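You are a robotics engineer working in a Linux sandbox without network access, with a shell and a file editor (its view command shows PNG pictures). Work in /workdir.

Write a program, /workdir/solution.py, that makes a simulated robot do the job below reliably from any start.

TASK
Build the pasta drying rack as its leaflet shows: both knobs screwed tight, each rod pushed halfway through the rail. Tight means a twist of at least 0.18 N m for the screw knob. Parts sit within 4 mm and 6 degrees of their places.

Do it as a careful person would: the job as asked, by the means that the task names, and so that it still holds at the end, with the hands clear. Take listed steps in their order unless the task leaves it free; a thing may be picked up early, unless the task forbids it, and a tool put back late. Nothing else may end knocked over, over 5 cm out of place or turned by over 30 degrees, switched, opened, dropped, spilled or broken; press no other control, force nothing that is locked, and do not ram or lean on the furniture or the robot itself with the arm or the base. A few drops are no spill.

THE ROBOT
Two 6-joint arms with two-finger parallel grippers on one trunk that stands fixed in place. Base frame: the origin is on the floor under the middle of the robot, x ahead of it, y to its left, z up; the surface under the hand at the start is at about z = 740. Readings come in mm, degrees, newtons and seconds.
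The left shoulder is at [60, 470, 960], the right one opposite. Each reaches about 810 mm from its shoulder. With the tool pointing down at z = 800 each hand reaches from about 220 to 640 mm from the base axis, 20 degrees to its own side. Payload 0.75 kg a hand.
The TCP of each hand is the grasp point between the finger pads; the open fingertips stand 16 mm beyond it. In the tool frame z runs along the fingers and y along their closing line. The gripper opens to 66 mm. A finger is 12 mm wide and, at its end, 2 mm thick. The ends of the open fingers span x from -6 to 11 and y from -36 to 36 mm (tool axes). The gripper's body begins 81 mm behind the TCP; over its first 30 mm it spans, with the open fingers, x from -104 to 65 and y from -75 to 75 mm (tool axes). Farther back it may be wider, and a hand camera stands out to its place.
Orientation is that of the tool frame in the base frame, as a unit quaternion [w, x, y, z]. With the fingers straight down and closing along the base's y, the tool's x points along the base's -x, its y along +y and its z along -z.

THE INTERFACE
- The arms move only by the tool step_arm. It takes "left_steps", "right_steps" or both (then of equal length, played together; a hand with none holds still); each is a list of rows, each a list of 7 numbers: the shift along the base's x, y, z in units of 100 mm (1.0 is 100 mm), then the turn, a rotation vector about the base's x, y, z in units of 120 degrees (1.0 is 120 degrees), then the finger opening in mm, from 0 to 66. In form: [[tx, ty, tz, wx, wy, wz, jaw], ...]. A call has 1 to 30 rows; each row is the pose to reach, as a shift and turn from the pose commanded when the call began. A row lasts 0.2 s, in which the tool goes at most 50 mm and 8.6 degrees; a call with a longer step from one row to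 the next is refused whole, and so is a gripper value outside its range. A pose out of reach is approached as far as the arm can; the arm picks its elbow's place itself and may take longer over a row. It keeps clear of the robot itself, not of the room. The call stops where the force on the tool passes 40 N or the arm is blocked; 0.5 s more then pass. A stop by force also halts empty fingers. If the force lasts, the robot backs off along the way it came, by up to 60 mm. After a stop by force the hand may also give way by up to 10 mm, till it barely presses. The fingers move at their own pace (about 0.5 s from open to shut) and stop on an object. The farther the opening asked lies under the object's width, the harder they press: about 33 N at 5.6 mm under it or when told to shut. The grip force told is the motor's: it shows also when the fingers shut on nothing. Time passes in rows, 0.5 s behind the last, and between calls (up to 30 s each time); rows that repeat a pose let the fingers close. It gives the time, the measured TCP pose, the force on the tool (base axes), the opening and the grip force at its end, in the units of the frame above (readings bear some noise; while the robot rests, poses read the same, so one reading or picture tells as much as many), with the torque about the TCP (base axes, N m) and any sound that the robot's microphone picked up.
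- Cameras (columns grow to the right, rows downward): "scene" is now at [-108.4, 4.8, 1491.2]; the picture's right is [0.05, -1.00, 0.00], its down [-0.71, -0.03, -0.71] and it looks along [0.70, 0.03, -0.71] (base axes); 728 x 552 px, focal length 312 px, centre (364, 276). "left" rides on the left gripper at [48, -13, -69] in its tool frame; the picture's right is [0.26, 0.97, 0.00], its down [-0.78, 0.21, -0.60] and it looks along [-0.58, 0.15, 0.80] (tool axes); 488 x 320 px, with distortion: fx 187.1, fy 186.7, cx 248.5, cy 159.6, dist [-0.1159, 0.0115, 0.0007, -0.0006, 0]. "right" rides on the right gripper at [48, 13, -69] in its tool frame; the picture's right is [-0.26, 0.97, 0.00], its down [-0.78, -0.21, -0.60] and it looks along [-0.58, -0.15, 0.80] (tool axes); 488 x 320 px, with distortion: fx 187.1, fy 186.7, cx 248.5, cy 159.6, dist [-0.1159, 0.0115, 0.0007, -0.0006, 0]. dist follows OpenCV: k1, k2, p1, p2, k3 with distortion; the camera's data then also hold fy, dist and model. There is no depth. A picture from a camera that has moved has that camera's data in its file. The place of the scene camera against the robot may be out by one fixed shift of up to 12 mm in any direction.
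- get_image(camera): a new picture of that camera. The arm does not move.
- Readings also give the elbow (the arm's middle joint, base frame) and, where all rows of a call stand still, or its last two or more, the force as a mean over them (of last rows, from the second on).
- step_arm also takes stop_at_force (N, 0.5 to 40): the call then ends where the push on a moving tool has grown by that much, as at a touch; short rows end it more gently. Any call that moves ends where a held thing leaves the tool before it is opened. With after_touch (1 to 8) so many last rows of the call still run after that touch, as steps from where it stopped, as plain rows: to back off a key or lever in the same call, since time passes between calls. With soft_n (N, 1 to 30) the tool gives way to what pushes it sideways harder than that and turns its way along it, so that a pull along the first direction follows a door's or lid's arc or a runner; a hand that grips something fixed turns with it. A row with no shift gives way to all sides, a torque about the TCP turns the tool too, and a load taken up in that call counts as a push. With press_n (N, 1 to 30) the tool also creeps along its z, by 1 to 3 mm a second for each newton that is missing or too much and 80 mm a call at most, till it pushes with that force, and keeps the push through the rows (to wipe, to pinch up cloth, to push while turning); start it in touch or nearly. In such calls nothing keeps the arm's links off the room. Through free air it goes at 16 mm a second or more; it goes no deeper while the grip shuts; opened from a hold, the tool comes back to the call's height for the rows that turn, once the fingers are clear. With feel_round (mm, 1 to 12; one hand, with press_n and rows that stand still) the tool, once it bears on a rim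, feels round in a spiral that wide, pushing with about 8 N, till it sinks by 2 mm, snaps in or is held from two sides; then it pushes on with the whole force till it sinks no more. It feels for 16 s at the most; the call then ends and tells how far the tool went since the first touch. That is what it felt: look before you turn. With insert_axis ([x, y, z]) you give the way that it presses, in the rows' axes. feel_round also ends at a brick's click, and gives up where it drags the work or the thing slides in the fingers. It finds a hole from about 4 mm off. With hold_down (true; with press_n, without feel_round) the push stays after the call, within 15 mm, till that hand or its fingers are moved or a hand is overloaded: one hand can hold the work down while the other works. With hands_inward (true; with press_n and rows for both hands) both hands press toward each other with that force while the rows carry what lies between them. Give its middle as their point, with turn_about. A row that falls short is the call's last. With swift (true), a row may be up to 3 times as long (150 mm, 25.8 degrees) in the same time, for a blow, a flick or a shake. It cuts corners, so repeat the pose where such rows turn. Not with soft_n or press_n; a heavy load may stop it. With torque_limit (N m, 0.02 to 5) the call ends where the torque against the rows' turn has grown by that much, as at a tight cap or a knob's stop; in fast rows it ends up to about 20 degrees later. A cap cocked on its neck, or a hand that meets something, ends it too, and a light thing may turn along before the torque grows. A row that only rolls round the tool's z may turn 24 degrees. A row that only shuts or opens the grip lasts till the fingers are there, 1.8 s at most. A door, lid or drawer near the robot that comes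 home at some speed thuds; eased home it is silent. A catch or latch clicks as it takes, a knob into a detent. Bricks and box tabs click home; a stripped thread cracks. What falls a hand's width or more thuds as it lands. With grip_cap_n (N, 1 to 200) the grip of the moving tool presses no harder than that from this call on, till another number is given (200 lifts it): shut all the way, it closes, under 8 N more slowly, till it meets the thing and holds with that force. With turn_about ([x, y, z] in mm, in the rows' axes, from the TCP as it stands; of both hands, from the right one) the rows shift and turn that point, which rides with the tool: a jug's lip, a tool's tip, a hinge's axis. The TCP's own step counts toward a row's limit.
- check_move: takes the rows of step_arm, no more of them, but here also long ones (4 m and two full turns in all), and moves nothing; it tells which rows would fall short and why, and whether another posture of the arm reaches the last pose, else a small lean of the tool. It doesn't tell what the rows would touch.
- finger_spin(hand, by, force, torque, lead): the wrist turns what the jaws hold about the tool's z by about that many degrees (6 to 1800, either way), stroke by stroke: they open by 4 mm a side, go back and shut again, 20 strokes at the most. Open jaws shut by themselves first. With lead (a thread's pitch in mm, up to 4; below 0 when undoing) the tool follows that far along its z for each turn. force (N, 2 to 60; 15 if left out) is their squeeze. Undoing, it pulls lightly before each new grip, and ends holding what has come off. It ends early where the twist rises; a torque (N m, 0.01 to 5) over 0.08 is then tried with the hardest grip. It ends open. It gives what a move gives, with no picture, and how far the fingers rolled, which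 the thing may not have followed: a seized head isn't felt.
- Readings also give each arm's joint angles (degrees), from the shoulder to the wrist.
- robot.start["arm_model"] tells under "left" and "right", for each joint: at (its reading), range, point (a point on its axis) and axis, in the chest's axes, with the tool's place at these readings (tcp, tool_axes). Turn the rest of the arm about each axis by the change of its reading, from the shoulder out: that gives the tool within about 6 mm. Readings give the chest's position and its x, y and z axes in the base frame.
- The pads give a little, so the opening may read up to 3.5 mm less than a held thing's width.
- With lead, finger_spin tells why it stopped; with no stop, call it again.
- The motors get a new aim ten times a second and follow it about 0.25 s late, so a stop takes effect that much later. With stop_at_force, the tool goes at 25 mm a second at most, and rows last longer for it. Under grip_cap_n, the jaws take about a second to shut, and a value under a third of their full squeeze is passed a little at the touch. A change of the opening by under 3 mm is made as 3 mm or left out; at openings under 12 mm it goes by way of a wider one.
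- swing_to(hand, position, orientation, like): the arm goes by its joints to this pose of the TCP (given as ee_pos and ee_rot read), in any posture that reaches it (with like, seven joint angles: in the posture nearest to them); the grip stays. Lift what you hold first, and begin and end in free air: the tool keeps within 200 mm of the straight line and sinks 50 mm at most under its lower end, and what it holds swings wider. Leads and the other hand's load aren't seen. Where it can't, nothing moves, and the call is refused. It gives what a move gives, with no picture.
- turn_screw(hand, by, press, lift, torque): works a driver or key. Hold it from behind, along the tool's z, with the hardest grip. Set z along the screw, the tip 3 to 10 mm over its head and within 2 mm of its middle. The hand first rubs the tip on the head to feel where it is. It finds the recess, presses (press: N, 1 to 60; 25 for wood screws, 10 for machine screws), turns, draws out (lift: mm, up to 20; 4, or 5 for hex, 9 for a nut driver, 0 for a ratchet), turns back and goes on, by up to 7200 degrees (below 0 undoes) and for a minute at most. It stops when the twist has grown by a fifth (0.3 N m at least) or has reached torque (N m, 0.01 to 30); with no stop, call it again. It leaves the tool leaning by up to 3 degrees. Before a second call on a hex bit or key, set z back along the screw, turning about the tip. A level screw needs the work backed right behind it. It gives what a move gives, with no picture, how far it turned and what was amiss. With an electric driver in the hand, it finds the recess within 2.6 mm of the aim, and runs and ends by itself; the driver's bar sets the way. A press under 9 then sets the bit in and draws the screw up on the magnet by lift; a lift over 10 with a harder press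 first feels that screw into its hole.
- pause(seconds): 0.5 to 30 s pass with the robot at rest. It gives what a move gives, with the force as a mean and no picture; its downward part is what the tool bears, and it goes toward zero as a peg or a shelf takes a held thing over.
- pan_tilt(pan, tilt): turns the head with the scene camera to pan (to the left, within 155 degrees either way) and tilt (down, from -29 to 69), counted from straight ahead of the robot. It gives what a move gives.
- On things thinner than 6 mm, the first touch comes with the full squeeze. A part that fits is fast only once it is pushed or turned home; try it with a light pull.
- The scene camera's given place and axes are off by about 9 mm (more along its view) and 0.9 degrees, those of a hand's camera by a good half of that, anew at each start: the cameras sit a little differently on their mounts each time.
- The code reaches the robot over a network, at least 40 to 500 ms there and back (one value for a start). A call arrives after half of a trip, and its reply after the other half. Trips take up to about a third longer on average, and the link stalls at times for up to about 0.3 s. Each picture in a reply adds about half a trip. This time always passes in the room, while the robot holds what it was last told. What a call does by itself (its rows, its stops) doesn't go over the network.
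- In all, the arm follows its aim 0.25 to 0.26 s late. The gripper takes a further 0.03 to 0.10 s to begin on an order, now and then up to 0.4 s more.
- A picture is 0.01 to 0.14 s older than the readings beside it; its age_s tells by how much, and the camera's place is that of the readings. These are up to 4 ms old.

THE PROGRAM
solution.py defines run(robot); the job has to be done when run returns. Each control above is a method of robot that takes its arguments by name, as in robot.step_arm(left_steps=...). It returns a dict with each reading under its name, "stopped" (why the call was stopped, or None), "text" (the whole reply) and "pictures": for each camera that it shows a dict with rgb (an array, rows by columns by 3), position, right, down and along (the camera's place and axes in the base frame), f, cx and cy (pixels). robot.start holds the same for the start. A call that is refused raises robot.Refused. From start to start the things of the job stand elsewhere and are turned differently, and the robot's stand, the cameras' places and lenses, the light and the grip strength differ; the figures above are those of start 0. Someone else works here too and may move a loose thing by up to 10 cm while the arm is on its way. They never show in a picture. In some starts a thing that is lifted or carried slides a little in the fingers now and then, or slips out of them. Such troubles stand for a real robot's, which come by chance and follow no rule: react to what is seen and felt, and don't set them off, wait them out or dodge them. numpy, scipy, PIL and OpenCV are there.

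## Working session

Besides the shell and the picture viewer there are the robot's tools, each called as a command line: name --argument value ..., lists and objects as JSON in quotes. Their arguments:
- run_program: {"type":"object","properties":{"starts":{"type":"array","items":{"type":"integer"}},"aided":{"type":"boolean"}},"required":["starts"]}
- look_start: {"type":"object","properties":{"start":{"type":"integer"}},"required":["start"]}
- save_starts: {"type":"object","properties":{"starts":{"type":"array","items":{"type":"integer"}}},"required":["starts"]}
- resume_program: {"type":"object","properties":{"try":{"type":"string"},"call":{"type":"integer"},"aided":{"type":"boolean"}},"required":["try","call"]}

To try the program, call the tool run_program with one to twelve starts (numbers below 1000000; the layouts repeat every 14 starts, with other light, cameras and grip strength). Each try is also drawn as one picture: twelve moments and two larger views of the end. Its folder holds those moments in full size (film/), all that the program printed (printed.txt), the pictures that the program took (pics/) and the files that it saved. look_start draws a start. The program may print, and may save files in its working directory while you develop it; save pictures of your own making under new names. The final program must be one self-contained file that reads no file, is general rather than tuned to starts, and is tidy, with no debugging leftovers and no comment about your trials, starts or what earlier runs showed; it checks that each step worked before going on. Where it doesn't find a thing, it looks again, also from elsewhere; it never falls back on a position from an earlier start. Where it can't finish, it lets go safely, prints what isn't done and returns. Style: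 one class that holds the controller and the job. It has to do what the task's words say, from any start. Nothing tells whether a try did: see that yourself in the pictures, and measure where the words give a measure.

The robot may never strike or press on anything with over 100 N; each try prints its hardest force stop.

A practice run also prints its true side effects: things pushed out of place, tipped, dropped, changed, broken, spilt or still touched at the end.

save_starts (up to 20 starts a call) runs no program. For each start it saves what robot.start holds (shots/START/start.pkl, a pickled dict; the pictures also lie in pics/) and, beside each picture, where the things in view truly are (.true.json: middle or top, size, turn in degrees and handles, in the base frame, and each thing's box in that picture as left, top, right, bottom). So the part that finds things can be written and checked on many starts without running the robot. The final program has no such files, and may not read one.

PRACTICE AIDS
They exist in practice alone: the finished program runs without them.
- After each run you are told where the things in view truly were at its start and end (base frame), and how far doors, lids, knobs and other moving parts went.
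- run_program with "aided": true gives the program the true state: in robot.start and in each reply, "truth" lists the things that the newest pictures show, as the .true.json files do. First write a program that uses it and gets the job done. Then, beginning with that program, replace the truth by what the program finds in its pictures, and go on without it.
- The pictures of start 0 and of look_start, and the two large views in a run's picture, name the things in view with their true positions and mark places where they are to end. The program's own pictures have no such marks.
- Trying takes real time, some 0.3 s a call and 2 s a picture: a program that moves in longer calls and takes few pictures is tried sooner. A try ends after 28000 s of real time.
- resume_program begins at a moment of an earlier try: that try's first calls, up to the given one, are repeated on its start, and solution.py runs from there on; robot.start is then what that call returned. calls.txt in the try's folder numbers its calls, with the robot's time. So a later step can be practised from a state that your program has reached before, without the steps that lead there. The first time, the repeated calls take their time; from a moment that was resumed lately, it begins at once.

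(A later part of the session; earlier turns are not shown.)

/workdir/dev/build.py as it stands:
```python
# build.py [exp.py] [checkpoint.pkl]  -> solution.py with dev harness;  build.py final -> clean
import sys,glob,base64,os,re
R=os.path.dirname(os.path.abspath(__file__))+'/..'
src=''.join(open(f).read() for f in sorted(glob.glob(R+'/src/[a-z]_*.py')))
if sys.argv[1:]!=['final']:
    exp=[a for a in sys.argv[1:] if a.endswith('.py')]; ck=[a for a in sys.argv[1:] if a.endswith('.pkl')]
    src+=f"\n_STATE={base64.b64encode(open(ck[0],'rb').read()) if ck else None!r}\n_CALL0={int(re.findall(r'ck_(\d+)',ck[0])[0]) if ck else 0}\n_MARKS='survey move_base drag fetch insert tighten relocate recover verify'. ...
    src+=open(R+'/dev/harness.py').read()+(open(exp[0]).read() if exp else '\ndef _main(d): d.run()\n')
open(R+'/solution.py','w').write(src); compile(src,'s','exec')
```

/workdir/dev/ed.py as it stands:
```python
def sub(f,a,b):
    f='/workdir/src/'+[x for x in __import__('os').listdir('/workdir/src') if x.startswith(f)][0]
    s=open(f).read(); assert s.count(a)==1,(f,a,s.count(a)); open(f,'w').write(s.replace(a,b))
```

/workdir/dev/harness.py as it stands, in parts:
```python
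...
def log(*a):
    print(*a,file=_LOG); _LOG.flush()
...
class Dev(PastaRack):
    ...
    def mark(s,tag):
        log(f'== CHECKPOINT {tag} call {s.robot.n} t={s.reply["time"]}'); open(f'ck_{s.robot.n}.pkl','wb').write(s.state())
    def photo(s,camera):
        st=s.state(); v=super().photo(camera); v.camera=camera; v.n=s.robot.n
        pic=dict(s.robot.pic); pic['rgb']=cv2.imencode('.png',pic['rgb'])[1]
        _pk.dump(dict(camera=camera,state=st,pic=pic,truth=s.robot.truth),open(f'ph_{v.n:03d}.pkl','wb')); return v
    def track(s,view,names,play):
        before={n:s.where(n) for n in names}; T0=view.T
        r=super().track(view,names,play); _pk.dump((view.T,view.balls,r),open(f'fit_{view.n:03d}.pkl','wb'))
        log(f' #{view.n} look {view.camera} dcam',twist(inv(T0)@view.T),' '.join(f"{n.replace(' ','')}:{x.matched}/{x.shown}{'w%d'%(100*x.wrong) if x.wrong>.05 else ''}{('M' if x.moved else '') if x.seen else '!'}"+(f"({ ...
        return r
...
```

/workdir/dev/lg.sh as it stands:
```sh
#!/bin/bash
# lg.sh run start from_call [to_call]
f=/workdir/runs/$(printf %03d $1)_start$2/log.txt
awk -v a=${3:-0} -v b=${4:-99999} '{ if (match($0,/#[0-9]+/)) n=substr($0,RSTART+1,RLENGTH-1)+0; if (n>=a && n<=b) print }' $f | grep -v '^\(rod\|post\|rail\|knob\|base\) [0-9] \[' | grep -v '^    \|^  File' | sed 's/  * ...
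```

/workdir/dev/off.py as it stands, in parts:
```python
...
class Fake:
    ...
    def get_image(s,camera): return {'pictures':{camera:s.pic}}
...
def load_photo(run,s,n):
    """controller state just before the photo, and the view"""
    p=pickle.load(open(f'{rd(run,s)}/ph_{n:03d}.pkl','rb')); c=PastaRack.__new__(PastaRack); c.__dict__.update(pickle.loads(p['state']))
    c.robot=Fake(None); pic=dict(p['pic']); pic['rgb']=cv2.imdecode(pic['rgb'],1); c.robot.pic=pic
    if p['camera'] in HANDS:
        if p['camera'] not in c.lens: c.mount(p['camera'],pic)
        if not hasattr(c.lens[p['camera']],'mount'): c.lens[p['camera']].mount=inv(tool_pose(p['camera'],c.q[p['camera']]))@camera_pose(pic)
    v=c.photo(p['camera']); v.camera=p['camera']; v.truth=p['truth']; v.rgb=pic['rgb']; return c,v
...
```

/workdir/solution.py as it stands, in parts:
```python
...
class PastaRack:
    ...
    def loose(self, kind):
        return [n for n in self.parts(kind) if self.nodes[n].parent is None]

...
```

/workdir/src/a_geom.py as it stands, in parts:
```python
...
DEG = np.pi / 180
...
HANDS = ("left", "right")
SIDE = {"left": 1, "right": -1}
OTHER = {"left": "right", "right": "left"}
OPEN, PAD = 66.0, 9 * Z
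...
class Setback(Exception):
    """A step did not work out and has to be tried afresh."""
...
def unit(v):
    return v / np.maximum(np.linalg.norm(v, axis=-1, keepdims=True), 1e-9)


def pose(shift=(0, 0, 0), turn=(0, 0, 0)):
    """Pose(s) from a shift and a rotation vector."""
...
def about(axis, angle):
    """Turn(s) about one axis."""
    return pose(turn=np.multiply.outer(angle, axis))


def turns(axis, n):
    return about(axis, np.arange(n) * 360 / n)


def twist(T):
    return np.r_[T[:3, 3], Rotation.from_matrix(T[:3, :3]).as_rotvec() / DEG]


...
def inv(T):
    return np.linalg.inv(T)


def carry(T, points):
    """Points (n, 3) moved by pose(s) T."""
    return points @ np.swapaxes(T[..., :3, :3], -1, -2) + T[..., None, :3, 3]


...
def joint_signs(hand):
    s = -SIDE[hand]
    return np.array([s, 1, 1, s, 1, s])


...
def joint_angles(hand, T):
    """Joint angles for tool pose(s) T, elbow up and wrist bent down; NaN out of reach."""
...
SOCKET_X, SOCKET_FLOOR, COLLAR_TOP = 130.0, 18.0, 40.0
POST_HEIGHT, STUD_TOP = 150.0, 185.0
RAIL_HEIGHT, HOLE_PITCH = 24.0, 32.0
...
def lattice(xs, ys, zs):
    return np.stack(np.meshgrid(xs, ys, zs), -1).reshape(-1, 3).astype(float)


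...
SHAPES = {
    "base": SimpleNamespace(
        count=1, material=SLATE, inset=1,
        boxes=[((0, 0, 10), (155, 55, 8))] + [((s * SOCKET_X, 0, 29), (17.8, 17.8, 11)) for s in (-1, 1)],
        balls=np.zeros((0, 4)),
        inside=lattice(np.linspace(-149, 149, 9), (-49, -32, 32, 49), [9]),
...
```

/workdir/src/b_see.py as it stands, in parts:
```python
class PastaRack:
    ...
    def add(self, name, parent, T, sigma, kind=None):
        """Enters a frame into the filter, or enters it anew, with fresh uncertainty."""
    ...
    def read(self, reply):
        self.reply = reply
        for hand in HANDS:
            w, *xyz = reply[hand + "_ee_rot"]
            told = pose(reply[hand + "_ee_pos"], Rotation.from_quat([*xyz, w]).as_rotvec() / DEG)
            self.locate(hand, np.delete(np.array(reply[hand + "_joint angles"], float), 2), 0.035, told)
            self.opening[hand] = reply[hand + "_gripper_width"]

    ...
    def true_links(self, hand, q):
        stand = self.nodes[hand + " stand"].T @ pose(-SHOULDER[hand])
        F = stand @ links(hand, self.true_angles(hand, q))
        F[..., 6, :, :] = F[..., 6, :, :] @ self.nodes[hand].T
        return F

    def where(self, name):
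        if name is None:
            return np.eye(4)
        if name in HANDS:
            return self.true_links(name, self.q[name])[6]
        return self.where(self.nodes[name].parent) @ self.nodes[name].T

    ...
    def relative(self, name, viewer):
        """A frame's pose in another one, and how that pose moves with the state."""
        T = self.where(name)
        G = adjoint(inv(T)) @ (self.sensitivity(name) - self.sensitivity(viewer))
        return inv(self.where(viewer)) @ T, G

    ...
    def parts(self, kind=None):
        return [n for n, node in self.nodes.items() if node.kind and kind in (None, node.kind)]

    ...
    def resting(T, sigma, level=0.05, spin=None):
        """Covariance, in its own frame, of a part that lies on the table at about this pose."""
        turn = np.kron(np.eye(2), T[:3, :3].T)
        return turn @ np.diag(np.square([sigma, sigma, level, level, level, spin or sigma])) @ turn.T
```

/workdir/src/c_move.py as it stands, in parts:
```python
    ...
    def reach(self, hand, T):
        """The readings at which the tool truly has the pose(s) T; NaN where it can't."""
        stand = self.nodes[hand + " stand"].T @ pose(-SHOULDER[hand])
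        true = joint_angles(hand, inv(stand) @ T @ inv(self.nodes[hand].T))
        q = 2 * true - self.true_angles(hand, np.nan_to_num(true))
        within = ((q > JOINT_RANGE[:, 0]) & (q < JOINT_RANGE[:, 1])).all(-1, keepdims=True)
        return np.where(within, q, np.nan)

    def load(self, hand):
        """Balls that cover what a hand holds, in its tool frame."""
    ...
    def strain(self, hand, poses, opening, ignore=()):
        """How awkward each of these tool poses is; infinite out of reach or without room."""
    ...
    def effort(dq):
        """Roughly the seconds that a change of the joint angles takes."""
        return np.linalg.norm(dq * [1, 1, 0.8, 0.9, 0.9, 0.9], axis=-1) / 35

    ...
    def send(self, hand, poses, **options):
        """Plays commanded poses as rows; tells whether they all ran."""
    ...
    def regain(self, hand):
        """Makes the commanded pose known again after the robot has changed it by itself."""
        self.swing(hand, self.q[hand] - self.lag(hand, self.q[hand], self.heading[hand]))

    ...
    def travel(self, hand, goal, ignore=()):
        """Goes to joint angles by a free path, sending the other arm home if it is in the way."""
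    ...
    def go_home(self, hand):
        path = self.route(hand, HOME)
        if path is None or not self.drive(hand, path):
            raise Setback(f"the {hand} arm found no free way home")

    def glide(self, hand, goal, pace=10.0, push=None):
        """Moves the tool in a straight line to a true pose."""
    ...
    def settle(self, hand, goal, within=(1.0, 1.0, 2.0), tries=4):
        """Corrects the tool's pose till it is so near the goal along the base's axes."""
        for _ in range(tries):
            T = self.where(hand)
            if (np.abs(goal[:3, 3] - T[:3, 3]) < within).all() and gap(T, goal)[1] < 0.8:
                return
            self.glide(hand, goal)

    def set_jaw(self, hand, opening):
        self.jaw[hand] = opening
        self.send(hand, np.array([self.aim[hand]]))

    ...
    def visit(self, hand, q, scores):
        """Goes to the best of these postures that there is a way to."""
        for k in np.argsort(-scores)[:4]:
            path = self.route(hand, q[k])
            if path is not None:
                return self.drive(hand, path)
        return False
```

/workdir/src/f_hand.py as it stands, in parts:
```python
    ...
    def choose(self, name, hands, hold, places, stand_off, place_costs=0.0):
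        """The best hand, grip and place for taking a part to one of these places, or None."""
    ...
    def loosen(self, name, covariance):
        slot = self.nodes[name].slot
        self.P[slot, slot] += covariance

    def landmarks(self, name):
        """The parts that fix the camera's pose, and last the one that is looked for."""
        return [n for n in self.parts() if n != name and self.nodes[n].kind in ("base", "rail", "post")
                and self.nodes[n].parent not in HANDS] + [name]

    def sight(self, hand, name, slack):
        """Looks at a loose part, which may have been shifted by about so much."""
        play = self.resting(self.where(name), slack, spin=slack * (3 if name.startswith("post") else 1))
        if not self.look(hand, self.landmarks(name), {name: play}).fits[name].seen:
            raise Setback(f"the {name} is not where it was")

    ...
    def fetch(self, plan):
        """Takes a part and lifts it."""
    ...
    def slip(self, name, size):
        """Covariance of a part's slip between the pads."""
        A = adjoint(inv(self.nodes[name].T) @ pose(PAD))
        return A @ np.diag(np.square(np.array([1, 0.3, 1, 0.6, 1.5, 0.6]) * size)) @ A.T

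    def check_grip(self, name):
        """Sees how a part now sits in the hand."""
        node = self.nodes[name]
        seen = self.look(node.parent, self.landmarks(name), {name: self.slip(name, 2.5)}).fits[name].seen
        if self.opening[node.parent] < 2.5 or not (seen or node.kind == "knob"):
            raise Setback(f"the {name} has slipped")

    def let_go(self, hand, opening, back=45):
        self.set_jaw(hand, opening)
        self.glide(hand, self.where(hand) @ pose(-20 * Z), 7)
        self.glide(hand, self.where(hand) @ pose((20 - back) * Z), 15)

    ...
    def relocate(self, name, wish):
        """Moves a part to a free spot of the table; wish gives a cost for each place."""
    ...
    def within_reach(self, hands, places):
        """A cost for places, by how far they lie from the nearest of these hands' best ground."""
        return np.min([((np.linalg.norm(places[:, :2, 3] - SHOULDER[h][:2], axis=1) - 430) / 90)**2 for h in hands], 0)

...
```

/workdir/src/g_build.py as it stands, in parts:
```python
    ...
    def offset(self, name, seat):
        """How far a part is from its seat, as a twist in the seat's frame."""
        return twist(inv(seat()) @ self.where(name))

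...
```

View /workdir/dev/m.png

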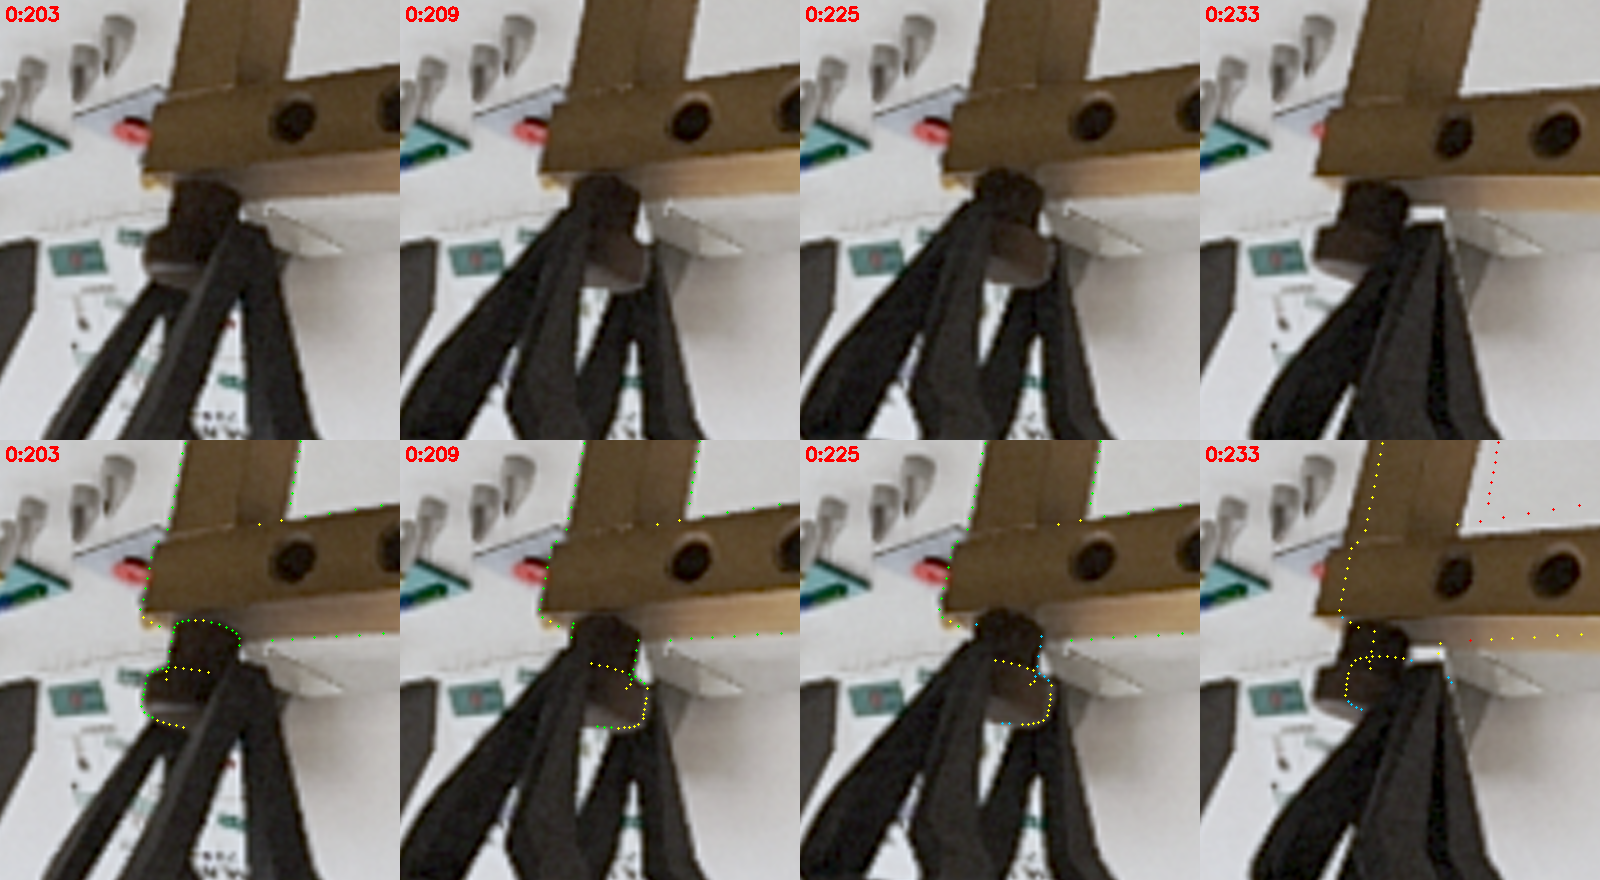

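```bash
cd /workdir
cat > dev/e6.py <<'EOF'
def _main(d):
    hand,name='right','knob 1'; host='post 2'
    seat=lambda:d.where(host)@pose((0,0,POST_HEIGHT+RAIL_HEIGHT))
    def rd(tag): log(tag,'t',d.reply['time'],'tool',twist(inv(seat())@d.where(hand))[:3],'q6',d.q[hand][5].round(2),'aim6',joint_angles(hand,d.aim[hand])[5].round(2),'w',d.opening[hand],d.reply[hand+'_finger_force'],d.reply[hand+'_wrist_force'],d.reply[hand+'_wrist_torque'][2],d.reply['stopped'])
    def look():
        d.look(OTHER[hand],d.landmarks(name),{name:np.diag([1,1,4,1,1,1e-2])})
        log("   offset",d.offset(name,seat),[(t['centre'],t['yaw']) for t in d.robot.truth if ('knob' in t['name'] and t['centre'][2]>800)])
    def roll(angle,step=23.5,**o):
        n=int(np.ceil(abs(angle)/step)); a=np.r_[np.arange(1,n+1)/n*angle,angle]
        rows=np.c_[np.zeros((n+1,3)),np.outer(a,d.aim[hand][:3,2])/120,np.full(n+1,d.jaw[hand])]
        d.read(d.robot.step_arm(**{hand+'_steps':rows.tolist()},**o)); d.aim[hand]=d.aim[hand]@about(Z,angle)
    roll(-300); rd('back')
    T=d.where(hand); T[:3,3]=(seat()@pose(33*Z))[:3,3]; d.glide(hand,T); rd('up')
    d.jaw[hand]=0; d.send(hand,d.aim[hand][None],grip_cap_n=200); rd('shut')
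    roll(300,torque_limit=0.2); rd('roll'); look()
    d.mark('stop')
    for k in range(3):
        d.read(d.robot.pause(seconds=0.5)); rd('pause')
    for j in range(8):
        roll(4); rd(' roll')
        if j%2: look()
    d.set_jaw(hand,44); rd('open'); look()
EOF
python3 dev/build.py dev/e6.py runs/015_start0/ck_218.pkl
```

```text
(no output)
```

resume_program --try "015_start0" --call 218 --aided true

```text
start 0: the program ran to its end; ended at 586 s after 22 calls; force stops 0; side effects: none; picture: runs/016_start0/film.png
truly, at the start (base frame, mm): slate base middle [381.0, 98.0, 760.0], turned 124.0 degrees; square post middle [473.0, -149.0, 832.0], turned -120.0 degrees; square post middle [626.0, -43.0, 832.0], turned -69.0 degrees; drilled rail middle [549.0, -213.0, 752.0], turned -179.0 degrees; drying rod middle [476.0, 519.0, 758.0], turned -80.0 degrees; drying rod middle [481.0, 489.0, 758.0], turned -80.0 degrees; drying rod middle [487.0, 460.0, 758.0], turned -80.0 degrees; drying rod middle [492.0, 430.0, 758.0], turned -80.0 degrees; drying rod middle [497.0, 401.0, 758.0], turned -80.0 degrees; drying rod middle [502.0, 371.0, 758.0], turned -80.0 degrees; drying rod middle [508.0, 342.0, 758.0], turned -80.0 degrees; screw knob middle [580.0, -296.0, 754.0], turned -12.0 degrees; screw knob middle [588.0, 80.0, 754.0], turned 60.0 degrees; icing nozzle middle [457.0, -525.0, 760.0], turned -90.0 degrees; cookie press caddy middle [500.0, -720.0, 754.0], turned -90.0 degrees; icing nozzle middle [445.0, -470.0, 760.0], turned -90.0 degrees
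truly, at the end (base frame, mm): slate base middle [357.0, 17.0, 760.0], turned 81.0 degrees; square post middle [378.0, 146.0, 850.0], turned -9.0 degrees; square post middle [337.0, -111.0, 850.0], turned -101.0 degrees; drilled rail middle [358.0, 17.0, 920.0], turned -99.0 degrees; drying rod middle [476.0, 519.0, 758.0], turned -80.0 degrees; drying rod middle [481.0, 489.0, 758.0], turned -80.0 degrees; drying rod middle [487.0, 460.0, 758.0], turned -80.0 degrees; drying rod middle [492.0, 430.0, 758.0], turned -80.0 degrees; drying rod middle [497.0, 401.0, 758.0], turned -80.0 degrees; drying rod middle [502.0, 371.0, 758.0], turned -80.0 degrees; drying rod middle [508.0, 342.0, 758.0], turned -80.0 degrees; screw knob middle [337.0, -111.0, 946.0], turned 31.0 degrees; screw knob middle [588.0, 80.0, 754.0], turned 60.0 degrees; icing nozzle middle [445.0, -360.0, 760.0], turned -90.0 degrees; icing nozzle middle [457.0, -415.0, 760.0], turned -90.0 degrees; icing nozzle middle [445.0, -470.0, 760.0], turned -90.0 degrees
real 42 cpu 1
```

```bash
cd /workdir && dev/lg.sh 16 0 | cut -c1-260 | grep -v look
```

```text
back t 567.0 tool [0.3 0.1 27.4] q6 -151.89 aim6 -152.37 w 43.8 0.1 [-0.3, -0.7, 1.6] -0.03 None
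 #220 drive right t=568.0 (1.0) at [335.3 -109.3 965.3] err [0.9 0.4 0.3] dq [0 0.1 -0.2 -0.1 0 -0.2] F [1.2, 0.2, -4.4] w 43.8 
up t 568.0 tool [-0.6 0.9 33.3] q6 -152.09 aim6 -152.02 w 43.8 0.1 [1.2, 0.2, -4.4] 0.02 None
shut t 569.5 tool [-0.4 0.8 35.1] q6 -152.09 aim6 -152.02 w 29.9 32.9 [0.1, -0.2, 1.6] 0.01 None
 #222 step_arm TEXT ['stopped in row 13 (right hand): the torque grew by the amount asked; the commanded pose is now the measured one']
roll t 572.7 tool [-0.9 1.1 37] q6 109.69 aim6 147.98 w 29.0 29.6 [2.4, 1.3, 1.6] -0.31 stopped in row 13 (right hand): the torque grew by the amount asked; the commanded pose is now the measured one
 offset [-0.5 -0.1 0.7 -0.8 -1.9 -150] [([339.0, -111.0, 947.0], 33.0)]
== CHECKPOINT stop call 223 t=572.7
pause t 574.1 tool [-0.8 1.1 36.8] q6 109.11 aim6 147.98 w 29.0 30.3 [2.1, 1.8, 1.2] -0.16 None
pause t 575.1 tool [-0.7 1.1 36.7] q6 108.92 aim6 147.98 w 29.0 29.8 [1.5, 1.1, 0.6] -0.1 None
pause t 576.2 tool [-0.5 1 36.6] q6 108.9 aim6 147.98 w 29.0 29.6 [1.1, 0.3, -0.8] -0.16 None
 roll t 577.2 tool [-1 0 36.8] q6 111.62 aim6 151.98 w 29.0 29.8 [-0.2, -0.8, -0.1] 0.11 None
 roll t 578.2 tool [-1 -0.4 36.9] q6 115.2 aim6 155.98 w 28.7 29.4 [-2.9, -2.6, -1.7] 0.19 None
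 offset [-0.6 -0.5 0.3 -1.3 -1.8 -150] [([337.0, -111.0, 946.0], 31.0)]
 roll t 579.5 tool [-1 -0.3 37.1] q6 118.71 aim6 159.98 w 28.7 29.4 [-0.6, -1.3, 0.4] 0.27 None
 roll t 580.5 tool [-1.3 -0.6 37.2] q6 122.93 aim6 163.98 w 28.7 29.0 [-0.2, 0.5, 1.6] 0.21 None
 offset [-0.7 -0.7 0.1 -1.4 -1.6 -150] [([337.0, -111.0, 946.0], 31.0)]
 roll t 581.8 tool [-1.3 -0.5 37.5] q6 127.22 aim6 167.98 w 28.7 28.9 [-0.5, -0.2, 1.0] 0.23 None
 roll t 582.8 tool [-1.2 -0.3 37.7] q6 131.41 aim6 171.98 w 28.7 28.8 [-0.8, -0.4, 2.2] 0.15 None
 offset [-0.6 -0.7 0.1 -1.5 -1.2 -150] [([337.0, -111.0, 946.0], 31.0)]
 roll t 584.0 tool [-1.5 -0.3 37.8] q6 134.62 aim6 175.98 w 28.7 28.0 [0.0, 1.3, 2.9] 0.23 None
 roll t 585.0 tool [-1.8 -0.3 37.9] q6 138.42 aim6 179.98 w 28.7 28.6 [0.8, 2.1, 3.3] 0.28 None
 offset [-0.5 -0.6 0 -1.5 -0.9 -150] [([337.0, -111.0, 946.0], 31.0)]
open t 586.3 tool [-2.4 0.1 37.7] q6 139.7 aim6 179.98 w 43.5 0.2 [2.8, 4.0, 2.1] 0.03 None
 offset [-0.5 -0.6 0 -1.6 -0.8 -150] [([337.0, -111.0, 946.0], 31.0)]
== CHECKPOINT end call 240 t=586.3
```

```bash
cd /workdir/dev && python3 - <<'EOF'
from off import *
c,v=load_photo(16,0,240)
for t in v.truth:
    if 'knob' in t['name'] or 'rail' in t['name']: print(t)
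EOF
cat ../runs/016_start0/printed.txt | head; python3 - <<'EOF'
import json
d=json.load(open('/workdir/shots/0/pics/000_scene.true.json')); print([k for k in d]); print({k:v for k,v in d.items() if k!='things'}); print([t for t in d['things'] if 'rod' in t['name']][0]); print({t['name'] for t in d['things']})
EOF
```

```text
{'name': 'drilled rail', 'centre': [358.0, 17.0, 920.0], 'size': [296.0, 26.0, 24.0], 'yaw': -99.0, 'tilt': 0, 'foot_top_z': [908.0, 932.0]}
{'name': 'screw knob', 'centre': [337.0, -111.0, 946.0], 'size': [32.0, 32.0, 28.0], 'yaw': 31.0, 'tilt': 0, 'foot_top_z': [932.0, 960.0]}
{'name': 'screw knob', 'centre': [588.0, 80.0, 754.0], 'size': [32.0, 32.0, 28.0], 'yaw': 60.0, 'tilt': 0, 'foot_top_z': [740.0, 768.0]}
real 42 cpu 1
['time_s', 'things']
{'time_s': 0.0}
{'name': 'drying rod', 'centre': [476.0, 519.0, 758.0], 'size': [12.0, 12.0, 220.0], 'yaw': -80.0, 'tilt': 90, 'foot_top_z': [750.0, 765.0], 'box': [196, 276, 216, 332]}
{'square post', 'slate base', 'screw knob', 'icing nozzle', 'drilled rail', 'cookie press caddy', 'drying rod'}
```

```bash
cd /workdir && cat > dev/e7.py <<'EOF'
def _main(d):
    hand,name='right','knob 1'; host='post 2'
    seat=lambda:d.where(host)@pose((0,0,POST_HEIGHT+RAIL_HEIGHT))
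    def rd(tag):
        d.robot.get_image(camera='left')
        log(tag,'t',d.reply['time'],'tool',twist(inv(seat())@d.where(hand))[:3],'lag6',(joint_angles(hand,d.aim[hand])[5]-d.q[hand][5]).round(2),'w',d.opening[hand],d.reply[hand+'_finger_force'],d.reply[hand+'_wrist_force'],d.reply[hand+'_wrist_torque'][2],d.reply['stopped'],[(t['centre'],t['yaw']) for t in d.robot.truth if ('knob' in t['name'] and t['centre'][2]>800)])
    def roll(angle,step=23.5,**o):
        n=int(np.ceil(abs(angle)/step)); a=np.arange(1,n+1)/n*angle
        rows=np.c_[np.zeros((n,3)),np.outer(a,d.aim[hand][:3,2])/120,np.full(n,d.jaw[hand])]
        d.read(d.robot.step_arm(**{hand+'_steps':rows.tolist()},**o)); d.aim[hand]=d.aim[hand]@about(Z,angle)
    d.regain(hand); rd('regained')
    roll(-280)
    for h in (32,27,22):
        T=d.where(hand); T[:3,3]=(seat()@pose(h*Z))[:3,3]; d.glide(hand,T); d.settle(hand,T,(.7,.7,1)); rd('at')
        d.set_jaw(hand,0); rd('shut')
        for k in range(3): roll(12,4); rd(' slow')
        roll(23); rd(' fast')
        d.set_jaw(hand,44)
    d.mark('spin')
    d.read(d.robot.finger_spin(hand=hand,by=90,force=30,torque=0.3)); rd('spin')
EOF
python3 dev/build.py dev/e7.py runs/016_start0/ck_240.pkl
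```

```text
(no output)
```

resume_program --try "016_start0" --call 240 --aided true

```text
start 0: the program ran to its end; ended at 632 s after 44 calls; force stops 0; side effects: none; picture: runs/017_start0/film.png
truly, at the start (base frame, mm): slate base middle [381.0, 98.0, 760.0], turned 124.0 degrees; square post middle [473.0, -149.0, 832.0], turned -120.0 degrees; square post middle [626.0, -43.0, 832.0], turned -69.0 degrees; drilled rail middle [549.0, -213.0, 752.0], turned -179.0 degrees; drying rod middle [476.0, 519.0, 758.0], turned -80.0 degrees; drying rod middle [481.0, 489.0, 758.0], turned -80.0 degrees; drying rod middle [487.0, 460.0, 758.0], turned -80.0 degrees; drying rod middle [492.0, 430.0, 758.0], turned -80.0 degrees; drying rod middle [497.0, 401.0, 758.0], turned -80.0 degrees; drying rod middle [502.0, 371.0, 758.0], turned -80.0 degrees; drying rod middle [508.0, 342.0, 758.0], turned -80.0 degrees; screw knob middle [580.0, -296.0, 754.0], turned -12.0 degrees; screw knob middle [588.0, 80.0, 754.0], turned 60.0 degrees; icing nozzle middle [457.0, -525.0, 760.0], turned -90.0 degrees; cookie press caddy middle [500.0, -720.0, 754.0], turned -90.0 degrees; icing nozzle middle [445.0, -470.0, 760.0], turned -90.0 degrees
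truly, at the end (base frame, mm): slate base middle [357.0, 17.0, 760.0], turned 81.0 degrees; square post middle [378.0, 146.0, 850.0], turned -9.0 degrees; square post middle [337.0, -111.0, 850.0], turned -100.0 degrees; drilled rail middle [357.0, 17.0, 920.0], turned -99.0 degrees; drying rod middle [476.0, 519.0, 758.0], turned -80.0 degrees; drying rod middle [481.0, 489.0, 758.0], turned -80.0 degrees; drying rod middle [487.0, 460.0, 758.0], turned -80.0 degrees; drying rod middle [492.0, 430.0, 758.0], turned -80.0 degrees; drying rod middle [497.0, 401.0, 758.0], turned -80.0 degrees; drying rod middle [502.0, 371.0, 758.0], turned -80.0 degrees; drying rod middle [508.0, 342.0, 758.0], turned -80.0 degrees; screw knob middle [337.0, -111.0, 946.0], turned 28.0 degrees; screw knob middle [588.0, 80.0, 754.0], turned 60.0 degrees; icing nozzle middle [445.0, -360.0, 760.0], turned -90.0 degrees; icing nozzle middle [457.0, -415.0, 760.0], turned -90.0 degrees; icing nozzle middle [445.0, -470.0, 760.0], turned -90.0 degrees
real 83 cpu 1
```

```bash
cd /workdir && dev/lg.sh 17 0 | cut -c1-260 | grep -v 'look\|drive'
```

```text
regained t 587.3 tool [-2.5 0.1 38.1] lag6 -0.07 w 43.5 0.0 [1.8, 1.1, -4.2] 0.03 None [([337.0, -111.0, 946.0], 31.0)]
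at t 591.6 tool [-0.1 -0.1 31.8] lag6 0.17 w 43.5 0.0 [6.3, 9.8, 0.8] -0.02 None [([337.0, -111.0, 946.0], 31.0)]
shut t 592.8 tool [0.3 0 31.8] lag6 0.17 w 30.2 33.2 [6.0, 8.6, 1.0] 0.02 None [([337.0, -111.0, 946.0], 31.0)]
 slow t 594.1 tool [0.1 0.2 31.9] lag6 1.98 w 30.2 32.6 [5.4, 7.9, 0.5] 0.4 None [([336.0, -111.0, 946.0], 29.0)]
 slow t 595.5 tool [0.4 -0.1 32.2] lag6 1.3 w 30.2 32.4 [1.8, 1.7, 0.1] 0.25 None [([336.0, -111.0, 946.0], 29.0)]
 slow t 596.9 tool [0.1 -0.9 32.5] lag6 1.66 w 30.2 32.9 [4.2, 3.8, -1.0] 0.29 None [([337.0, -111.0, 946.0], 28.0)]
 fast t 597.8 tool [0.3 -0.8 34.4] lag6 1.58 w 29.6 33.4 [2.5, 3.1, 0.5] 0.25 None [([337.0, -111.0, 946.0], 28.0)]
at t 599.9 tool [0.5 -0.4 27.4] lag6 -0.03 w 43.5 0.0 [-1.3, -1.2, 1.8] -0.04 None [([337.0, -111.0, 946.0], 28.0)]
shut t 601.6 tool [0.6 -0.1 25.9] lag6 0.04 w 30.2 33.1 [1.9, 4.1, 9.1] 0.03 None [([337.0, -111.0, 946.0], 28.0)]
 slow t 602.9 tool [0.8 0.1 25.8] lag6 2.06 w 30.2 33.2 [-2.6, -3.7, 1.8] 0.4 None [([337.0, -111.0, 946.0], 28.0)]
 slow t 604.3 tool [0.6 -0.2 25.7] lag6 2.37 w 30.2 33.7 [-3.0, -5.3, 0.7] 0.43 None [([337.0, -111.0, 946.0], 27.0)]
 slow t 605.6 tool [0.8 -0.2 25.6] lag6 1.97 w 30.2 32.8 [-3.0, -4.0, 1.6] 0.37 None [([337.0, -111.0, 946.0], 27.0)]
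 fast t 606.5 tool [0.7 -0.5 25.5] lag6 2.26 w 30.2 32.8 [-4.0, -4.8, 0.7] 0.39 None [([337.0, -111.0, 946.0], 27.0)]
at t 608.7 tool [-0.2 0.2 21.4] lag6 -0.0 w 43.8 0.1 [-1.9, -2.6, 1.2] -0.03 None [([337.0, -111.0, 946.0], 27.0)]
shut t 610.3 tool [-0.2 0.1 21] lag6 -0.09 w 28.7 32.8 [-2.6, -2.1, 5.2] -0.02 None [([337.0, -111.0, 946.0], 27.0)]
 slow t 611.7 tool [-0.2 0.1 20.1] lag6 1.72 w 28.4 32.5 [-2.0, -1.7, 0.9] 0.33 None [([337.0, -111.0, 946.0], 27.0)]
 slow t 613.0 tool [0.1 -0.2 19.3] lag6 1.92 w 28.4 31.6 [0.2, -0.1, 1.0] 0.43 None [([337.0, -111.0, 946.0], 26.0)]
 slow t 614.3 tool [0.4 -0.5 18.4] lag6 1.71 w 28.1 30.8 [-2.7, -4.1, 0.3] 0.34 None [([337.0, -111.0, 946.0], 26.0)]
 fast t 615.3 tool [0.2 -0.6 17.5] lag6 2.19 w 27.8 30.0 [1.1, 0.3, 0.8] 0.41 None [([337.0, -111.0, 946.0], 26.0)]
== CHECKPOINT spin call 282 t=616.9
 #283 finger_spin TEXT ['fingers rolled: 37.0', 'strokes: 2', 'stopped: the twist at the wrist rose to the torque asked for']
spin t 631.6 tool [-0.7 -2.9 16.8] lag6 -30.99 w 43.5 0.0 [2.3, 2.7, 1.1] -0.03 the twist at the wrist rose to the torque asked for [([337.0, -111.0, 946.0], 28.0)]
== CHECKPOINT end call 284 t=631.6
```

```bash
cd /workdir
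cd dev && python3 - <<'EOF'
from ed import sub
sub('a','''def hold(width, opening, frames, point, tilts):
    """Tool poses that pinch at a point of each frame, closing along its y, tilted from its -z."""
    tools = pose(point) @ about(Y, 180.0 - np.array(tilts)) @ pose(-PAD)''','''def hold(width, opening, frames, point, tilts, pad=PAD):
    """Tool poses that pinch at a point of each frame, closing along its y, tilted from its -z."""
    tools = pose(point) @ about(Y, 180.0 - np.array(tilts)) @ pose(-pad)''')
sub('a','''holds=[hold(32, 52, turns(Z, 24), 22 * Z, [0]), hold(32, 52, turns(Z, 24), 22 * Z, range(0, 46, 15))],''','''holds=[hold(32, 52, turns(Z, 24), 22 * Z, tilts, 4 * Z) for tilts in ([0], range(0, 46, 15))],''')
sub('a','''KNOB_HEIGHT, ROD_HALF = 28.0, 110.0''','''KNOB_SEAT, THREAD, STROKE = POST_HEIGHT + RAIL_HEIGHT, 6.0, 300.0
ROD_HALF = 110.0''')
sub('b','''        For some parts, play holds the covariance of a shift that they may have made.
        """
        results = {}
        for name in names:
            still = self.doubt(name, "shot")
            doubt = still + play.get(name, 0)
''','''        For some parts, play holds the covariance of a shift that they may have made, along with
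        all that is mounted on them.
        """
        results, shifts = {}, np.zeros_like(self.P)
        for name, covariance in play.items():
            shifts[self.nodes[name].slot, self.nodes[name].slot] = covariance
        for name in names:
            G = self.relative(name, "shot")[1]
            still, doubt = G @ self.P @ G.T, G @ (self.P + shifts) @ G.T
''')
sub('b','''                    self.loosen(name, play[name])
''','''                    made = shifts * G.any(0)
                    self.P, shifts = self.P + made, shifts - made
''')
sub('b','''        view = self.photo(camera)
        view.fits = self.track(view, self.parts() if names is None else names, play)''','''        view = self.photo(camera)
        if self.mounted():
            play = {"base 1": self.resting(self.where("base 1"), 2, spin=1), **play}
        view.fits = self.track(view, self.parts() if names is None else names, play)''')
sub('b','''    def boxes(self, names, grow=0.0):''','''    def loose(self, kind=None):
        return [n for n in self.parts(kind) if self.nodes[n].parent is None]

    def mounted(self, kind=None):
        return [n for n in self.parts(kind) if self.nodes[n].parent not in (None, *HANDS)]

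    def boxes(self, names, grow=0.0):''')
sub('g','''    def loose(self, kind):
        return [n for n in self.parts(kind) if self.nodes[n].parent is None]

''','')
sub('c','''    def viewpoints(''','''    def roll(self, hand, angle, step=23.5, **options):
        """Rolls the tool about its z, by any angle; returns the twist that it then exerts."""
        n, axis = int(np.ceil(abs(angle) / step)), self.aim[hand][:3, 2]
        rows = np.c_[np.zeros((n, 3)), np.outer(np.arange(1, n + 1) / n, angle * axis / 120), np.full(n, self.jaw[hand])]
        self.read(self.robot.step_arm(**{hand + "_steps": rows.tolist()}, **options))
        self.aim[hand] = self.aim[hand] @ about(Z, angle)
        self.heading[hand][5] = angle * joint_signs(hand)[5] > 0
        return -axis @ self.reply[hand + "_wrist_torque"]

    def viewpoints(''')
EOF
cat > ../src/g_build.py <<'EOF'

    # ------------------------------------------------------------ putting parts together

    def watch(self, hand, points, claimed, way):
        """Posts a hand where its camera shows points from another side than the working hand's does."""
        q, shares = self.viewpoints(hand, points, (130, 240), (20, 65), 25, claimed=claimed)
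        if len(q):
            centre = points.mean(0)
            own = unit(self.where(OTHER[hand] + " camera")[:3, 3] - centre)
            sights = (self.true_links(hand, q)[:, 6] @ self.nodes[hand + " camera"].T)[:, :3, 3] - centre
            across = np.abs(unit(sights) @ unit(np.cross(own, way)))
            self.visit(hand, q, 2 * shares + across - np.linalg.norm(sights, axis=1) / 300 - 0.1 * self.effort(q - self.q[hand]))

    def offset(self, name, seat):
        """How far a part is from its seat, as a twist in the seat's frame."""
        return twist(inv(seat()) @ self.where(name))

    def insert(self, plan, host, seat, way, depth, mouth):
        """Slides the held part along a way (in its seat's frame), by this depth, into its seat."""
        name, hand = plan.name, plan.hand

        def goal(left):
            return seat() @ pose(-left * way) @ inv(self.nodes[name].T)

        def look():
            self.check_grip(name)
            self.look(OTHER[hand], self.landmarks(name), {name: self.slip(name, 1)})
            log("   offset", self.offset(name, seat), "sd", np.sqrt(np.diag(self.doubt(name, host))).round(2).tolist())
            return -self.offset(name, seat)[:3] @ way

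        self.travel(hand, self.reach(hand, goal(depth + 30)))
        self.check_grip(name)
        claimed = self.reach(hand, np.array([goal(depth + 30), goal(0), goal(0) @ pose(-45 * Z)]))
        self.watch(OTHER[hand], carry(seat(), mouth), claimed[~np.isnan(claimed[:, 0])], seat()[:3, :3] @ way)
        for _ in range(5):
            self.glide(hand, goal(depth + 16))
            look()
            self.glide(hand, goal(depth + 5), 6)
            look()
            self.glide(hand, goal(depth - 7), 3, push=0 * Z)
            if look() < depth - 3:
                break
        else:
            raise Setback(f"the {name} does not go in")
        for beyond in (4, 8, 12):
            self.glide(hand, goal(-beyond), 5, push=0 * Z)
            if look() < 1.5:
                break
        else:
            raise Setback(f"the {name} does not go home")
        self.glide(hand, self.where(hand), 5, push=0 * Z)
        self.add(name, host, self.relative(name, host)[0], [1, 1, 1, 1, 1, 1], self.nodes[name].kind)
        self.let_go(hand, plan.hold.opening, 50)
        self.look(hand, self.landmarks(name))
        self.look(OTHER[hand], self.landmarks(name))
        log("   final", self.offset(name, seat))

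    def set_post(self):
        base = self.where("base 1")
        taken = [np.sign(self.nodes[n].T[0, 3]) for n in self.mounted("post")]
        seats = np.concatenate([pose((s * SOCKET_X, 0, SOCKET_FLOOR)) @ turns(Z, 4) for s in (-1, 1) if s not in taken])
        places, depth = base @ seats, COLLAR_TOP - SOCKET_FLOOR
        plans = [self.choose(n, HANDS, SHAPES["post"].holds[0], places, (depth + 30) * Z, -places[:, 1, 3] / 100) for n in self.loose("post")]
        plan = min(filter(None, plans), key=lambda p: p.cost, default=None)
        if plan is None:
            name = min(self.loose("post"), key=lambda n: self.within_reach(HANDS, self.where(n)[None])[0])
            return self.relocate(name, lambda places: self.within_reach(["right"], places))
        self.fetch(plan)
        self.insert(plan, "base 1", lambda: self.where("base 1") @ seats[plan.place], -Z, depth,
                    lattice((-25, 25), (-25, 25), (depth + 2, depth + 40)))

    def rail_seat(self):
        """Where the rail lies when it is on the studs."""
        base = self.where("base 1")
        a, b = sorted((carry(inv(base) @ self.where(n), np.array([STUD_TOP * Z]))[0] for n in self.parts("post")), key=lambda p: p[0])
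        yaw = np.arctan2(b[1] - a[1], b[0] - a[0]) / DEG
        return base @ pose([*(a + b)[:2] / 2, SOCKET_FLOOR + POST_HEIGHT + RAIL_HEIGHT / 2], yaw * Z)

    def set_rail(self):
        depth = STUD_TOP - POST_HEIGHT
        plan = self.choose("rail 1", HANDS, SHAPES["rail"].holds[0], self.rail_seat() @ turns(Z, 2), (depth + 30) * Z)
        self.fetch(plan)
        self.insert(plan, "base 1", lambda: self.rail_seat() @ turns(Z, 2)[plan.place], -Z, depth,
                    lattice((-150, -110, 110, 150), (-25, 25), (-30, depth + 15)))

    def set_knob(self):
        """Puts a knob on a free stud, as far as it goes without turning."""
        taken = [self.nodes[n].parent for n in self.mounted("knob")]
        seats = [(n, pose((KNOB_SEAT + THREAD) * Z) @ T) for n in self.parts("post") if n not in taken for T in turns(Z, 12)]
        places, depth = np.array([self.where(n) @ T for n, T in seats]), STUD_TOP - KNOB_SEAT - THREAD
        plans = [self.choose(n, HANDS, SHAPES["knob"].holds[1], places, (depth + 30) * Z) for n in self.loose("knob")]
        plan = min(filter(None, plans), key=lambda p: p.cost, default=None)
        if plan is None:
            return self.relocate(self.loose("knob")[0], lambda places: np.maximum(*(self.within_reach([h], places) for h in HANDS)))
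        host, seat = seats[plan.place]
        self.fetch(plan)
        self.insert(plan, host, lambda: self.where(host) @ seat, -Z, depth, lattice((-18, 18), (-18, 18), (-3, 14)))

    def tighten(self, name):
        """Screws a knob down in long strokes of the wrist, then twists it till the fingers slip."""
        hold, host = SHAPES["knob"].holds[0], self.nodes[name].parent
        height = np.clip(self.nodes[name].T[2, 3] - KNOB_SEAT, 0, THREAD)

        def goal(grip, above=0):
            return self.where(host) @ pose((KNOB_SEAT + height + above) * Z) @ grip

        hand = min(HANDS, key=lambda h: self.strain(h, goal(hold.grips), 44, [name]).min())
        wound = np.abs(self.reach(hand, goal(hold.grips, 40))[:, 5] - SIDE[hand] * STROKE / 2)
        grip = hold.grips[np.nan_to_num(wound, nan=999).argmin()]
        self.go_home(OTHER[hand])
        self.jaw[hand] = 50
        self.travel(hand, self.reach(hand, goal(grip, 45)))
        self.sight(hand, name, 0.5)
        self.glide(hand, goal(grip, 20))
        self.glide(hand, goal(grip), 6)
        snug = False
        for _ in range(14):
            self.settle(hand, goal(grip), (1.2, 1.2, 2))
            self.set_jaw(hand, 0)
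            if abs(self.opening[hand] - hold.width + 1) > 4:
                break
            if snug:
                torque = max(self.roll(hand, 12, 4) for _ in range(2))
                log("   torque", torque, self.opening[hand], self.offset(hand, lambda: goal(grip)))
                if torque > TIGHT:
                    self.tight.add(name)
                    break
            else:
                snug = self.roll(hand, STROKE, torque_limit=0.2) > 0.15 or self.reply["stopped"]
                height = 0 if snug else max(height - STROKE / 360, 0)
                log("   stroke", self.reply["time"], self.reply[hand + "_wrist_torque"], self.opening[hand], self.offset(hand, lambda: goal(grip)))
            self.jaw[hand] = 44
            if self.reply["stopped"]:
                self.regain(hand)
            self.set_jaw(hand, 44)
            self.roll(hand, twist(inv(self.where(hand)) @ goal(grip) @ about(Z, STROKE / 2))[5] - STROKE / 2)
        self.add(name, host, pose((KNOB_SEAT + height) * Z), [0.3, 0.3, 2, 0.3, 0.3, 0.1], "knob")
        self.let_go(hand, 50, 50)
        self.sight(hand, name, 0.5)
        log("   final", twist(self.nodes[name].T))
        if name not in self.tight:
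            raise Setback(f"the {name} does not get tight")
EOF
python3 - <<'EOF'
from ed import sub
sub('a','''KNOB_SEAT, THREAD, STROKE = POST_HEIGHT + RAIL_HEIGHT, 6.0, 300.0''','''KNOB_SEAT, THREAD, STROKE, TIGHT = POST_HEIGHT + RAIL_HEIGHT, 6.0, 300.0, 0.27''')
sub('b','self.done = {}','self.tight = set()')
sub('d','and not self.done:','and not self.mounted("rod"):')
EOF
cat > e8.py <<'EOF'
def _main(d):
    d.tight=set()
    for _ in range(2):
        d.mark('set_knob'); d.set_knob()
        d.tighten([n for n in d.mounted('knob') if n not in d.tight][0])
EOF
cd .. && python3 dev/build.py dev/e8.py runs/013_start0/ck_164.pkl
```

```text
(no output)
```

resume_program --try "013_start0" --call 164 --aided true

```text
start 0: the program ran to its end; ended at 481 s after 168 calls; force stops 0; side effects: none; picture: runs/018_start0/film.png
truly, at the start (base frame, mm): slate base middle [381.0, 98.0, 760.0], turned 124.0 degrees; square post middle [473.0, -149.0, 832.0], turned -120.0 degrees; square post middle [626.0, -43.0, 832.0], turned -69.0 degrees; drilled rail middle [549.0, -213.0, 752.0], turned -179.0 degrees; drying rod middle [476.0, 519.0, 758.0], turned -80.0 degrees; drying rod middle [481.0, 489.0, 758.0], turned -80.0 degrees; drying rod middle [487.0, 460.0, 758.0], turned -80.0 degrees; drying rod middle [492.0, 430.0, 758.0], turned -80.0 degrees; drying rod middle [497.0, 401.0, 758.0], turned -80.0 degrees; drying rod middle [502.0, 371.0, 758.0], turned -80.0 degrees; drying rod middle [508.0, 342.0, 758.0], turned -80.0 degrees; screw knob middle [580.0, -296.0, 754.0], turned -12.0 degrees; screw knob middle [588.0, 80.0, 754.0], turned 60.0 degrees; icing nozzle middle [457.0, -525.0, 760.0], turned -90.0 degrees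; cookie press caddy middle [500.0, -720.0, 754.0], turned -90.0 degrees; icing nozzle middle [445.0, -470.0, 760.0], turned -90.0 degrees
truly, at the end (base frame, mm): slate base middle [357.0, 17.0, 760.0], turned 81.0 degrees; square post middle [377.0, 146.0, 851.0], turned -11.0 degrees; square post middle [337.0, -111.0, 851.0], turned -100.0 degrees; drilled rail middle [356.0, 18.0, 920.0], turned -99.0 degrees; drying rod middle [476.0, 519.0, 758.0], turned -80.0 degrees; drying rod middle [481.0, 489.0, 758.0], turned -80.0 degrees; drying rod middle [487.0, 460.0, 758.0], turned -80.0 degrees; drying rod middle [492.0, 430.0, 758.0], turned -80.0 degrees; drying rod middle [497.0, 401.0, 758.0], turned -80.0 degrees; drying rod middle [502.0, 371.0, 758.0], turned -80.0 degrees; drying rod middle [508.0, 342.0, 758.0], turned -80.0 degrees; screw knob middle [336.0, -111.0, 946.0], turned 33.0 degrees; screw knob middle [377.0, 146.0, 946.0], turned -12.0 degrees; rod rest middle [492.0, 432.0, 749.0], turned -80.0 degrees; icing nozzle middle [457.0, -415.0, 760.0], turned -90.0 degrees; icing nozzle middle [445.0, -470.0, 760.0], turned -90.0 degrees
real 388 cpu 9
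```

```bash
cd /workdir && dev/lg.sh 18 0 | cut -c1-200 | grep -v 'look\|drive'
```

```text
== CHECKPOINT set_knob call 164 t=221.3
== CHECKPOINT fetch call 164 t=221.3
== CHECKPOINT insert post 2 call 176 t=235.9
 offset [0.6 0.5 19.6 0.4 -0.1 0.1] sd [0.44, 0.38, 0.46, 0.51, 0.34, 1.11]
 offset [1.4 -0.2 10.9 0.2 -0.1 0.1] sd [0.38, 0.35, 0.41, 0.47, 0.3, 1.1]
 offset [1.5 0.7 -0.2 -0.1 0 -0.2] sd [0.45, 0.4, 0.41, 0.44, 0.27, 1.11]
 offset [1.1 -0.4 -0.4 -0.6 0.1 -0.1] sd [0.33, 0.31, 0.39, 0.42, 0.25, 1.09]
 final [0.6 0.3 -0.5 -0.7 0.3 0.1]
== CHECKPOINT tighten knob 1 call 197 t=258.6
 stroke 275.5 [0.11, -0.01, 0.05] 30.2 [-0.4 -0.4 0.8 0 -0.1 -60.7]
 stroke 285.6 [-0.19, 0.17, 0.06] 29.9 [-1.2 0.4 -2.1 0.1 0.1 -60.8]
 stroke 295.0 [-0.05, -0.14, 0.07] 30.2 [0.8 -0.2 -0.3 -0.1 0 -61]
 stroke 304.5 [-0.05, 0.15, 0.02] 29.9 [-0.9 -0.6 -1.1 0.1 0 -60.9]
 stroke 314.4 [0.19, -0.02, 0.04] 30.2 [-0.3 -0.2 0.7 0.1 -0.1 -60.9]
 stroke 323.9 [-0.22, 0.32, 0.03] 30.2 [-0.5 -0.9 -3.8 0 0.2 -61.1]
 stroke 333.9 [0.24, -0.18, 0.02] 30.2 [-0.5 0.4 1.1 0 -0.3 -61.1]
 #239 step_arm TEXT ['stopped in row 6 (right hand): the torque grew by the amount asked; the commanded pose is now the measured one']
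 stroke 342.3 [-0.12, 0.2, -0.22] 30.2 [-0.7 0.3 1.4 -0.1 -0.2 86]
 torque 0.43103191768809607 30.2 [-1.5 0.1 0.2 0.3 -0.1 22]
 final [0 -0.1 174.1 0.1 0 -0]
== CHECKPOINT set_knob call 249 t=353.0
== CHECKPOINT fetch call 249 t=353.0
== CHECKPOINT insert post 1 call 259 t=365.8
 offset [-0.2 1.1 21.6 0.4 -0.2 0.6] sd [0.63, 0.37, 0.59, 0.34, 0.38, 1.1]
 offset [-0.6 0 9.6 -0.5 0.2 -0] sd [0.56, 0.31, 0.55, 0.29, 0.34, 1.09]
 offset [3.6 1.5 -1.4 0 -0.5 -0.2] sd [0.57, 0.36, 0.52, 0.61, 0.79, 1.24]
 offset [1.7 0.9 -1.1 -0.2 0.3 0.3] sd [0.39, 0.24, 0.43, 0.34, 0.44, 1.22]
 final [0.6 0.4 -0.5 -0.2 -0.2 0.9]
== CHECKPOINT tighten knob 2 call 280 t=386.8
 stroke 403.9 [-0.02, 0.18, 0.05] 30.2 [1.2 -0.3 1.3 0.5 0 -60.8]
 stroke 413.4 [0.13, 0.14, 0.01] 30.2 [0 0.1 -2.4 0.4 0.4 -61]
 stroke 423.4 [0.05, 0.06, 0.07] 30.2 [1.2 -0.2 1.3 0.4 -0.1 -60.4]
 stroke 434.5 [0.03, -0.11, 0.05] 30.2 [0.8 0.2 0.9 0.3 -0.2 -60.5]
 stroke 444.0 [0.2, 0.02, 0.04] 30.2 [-0.2 -0.2 -2.2 0.3 0.3 -60.5]
 stroke 453.6 [0.05, 0.0, 0.02] 30.2 [1.4 -0.5 -0.4 0.4 0 -60.6]
 stroke 462.2 [0.34, 0.02, 0.05] 30.2 [0.7 -0.8 2.2 0.5 -0.4 -60.4]
 #322 step_arm TEXT ['stopped in row 6 (left hand): the torque grew by the amount asked; the commanded pose is now the measured one']
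 stroke 470.1 [-0.05, 0.01, -0.24] 30.2 [0.4 0.1 -0.3 0.1 0.2 89.3]
 torque 0.43048988969371443 30.2 [-1.4 -0.2 -2 0.3 0 22.5]
 final [-0.3 0 174.9 0 -0.1 -0]
== CHECKPOINT end call 332 t=480.9
```

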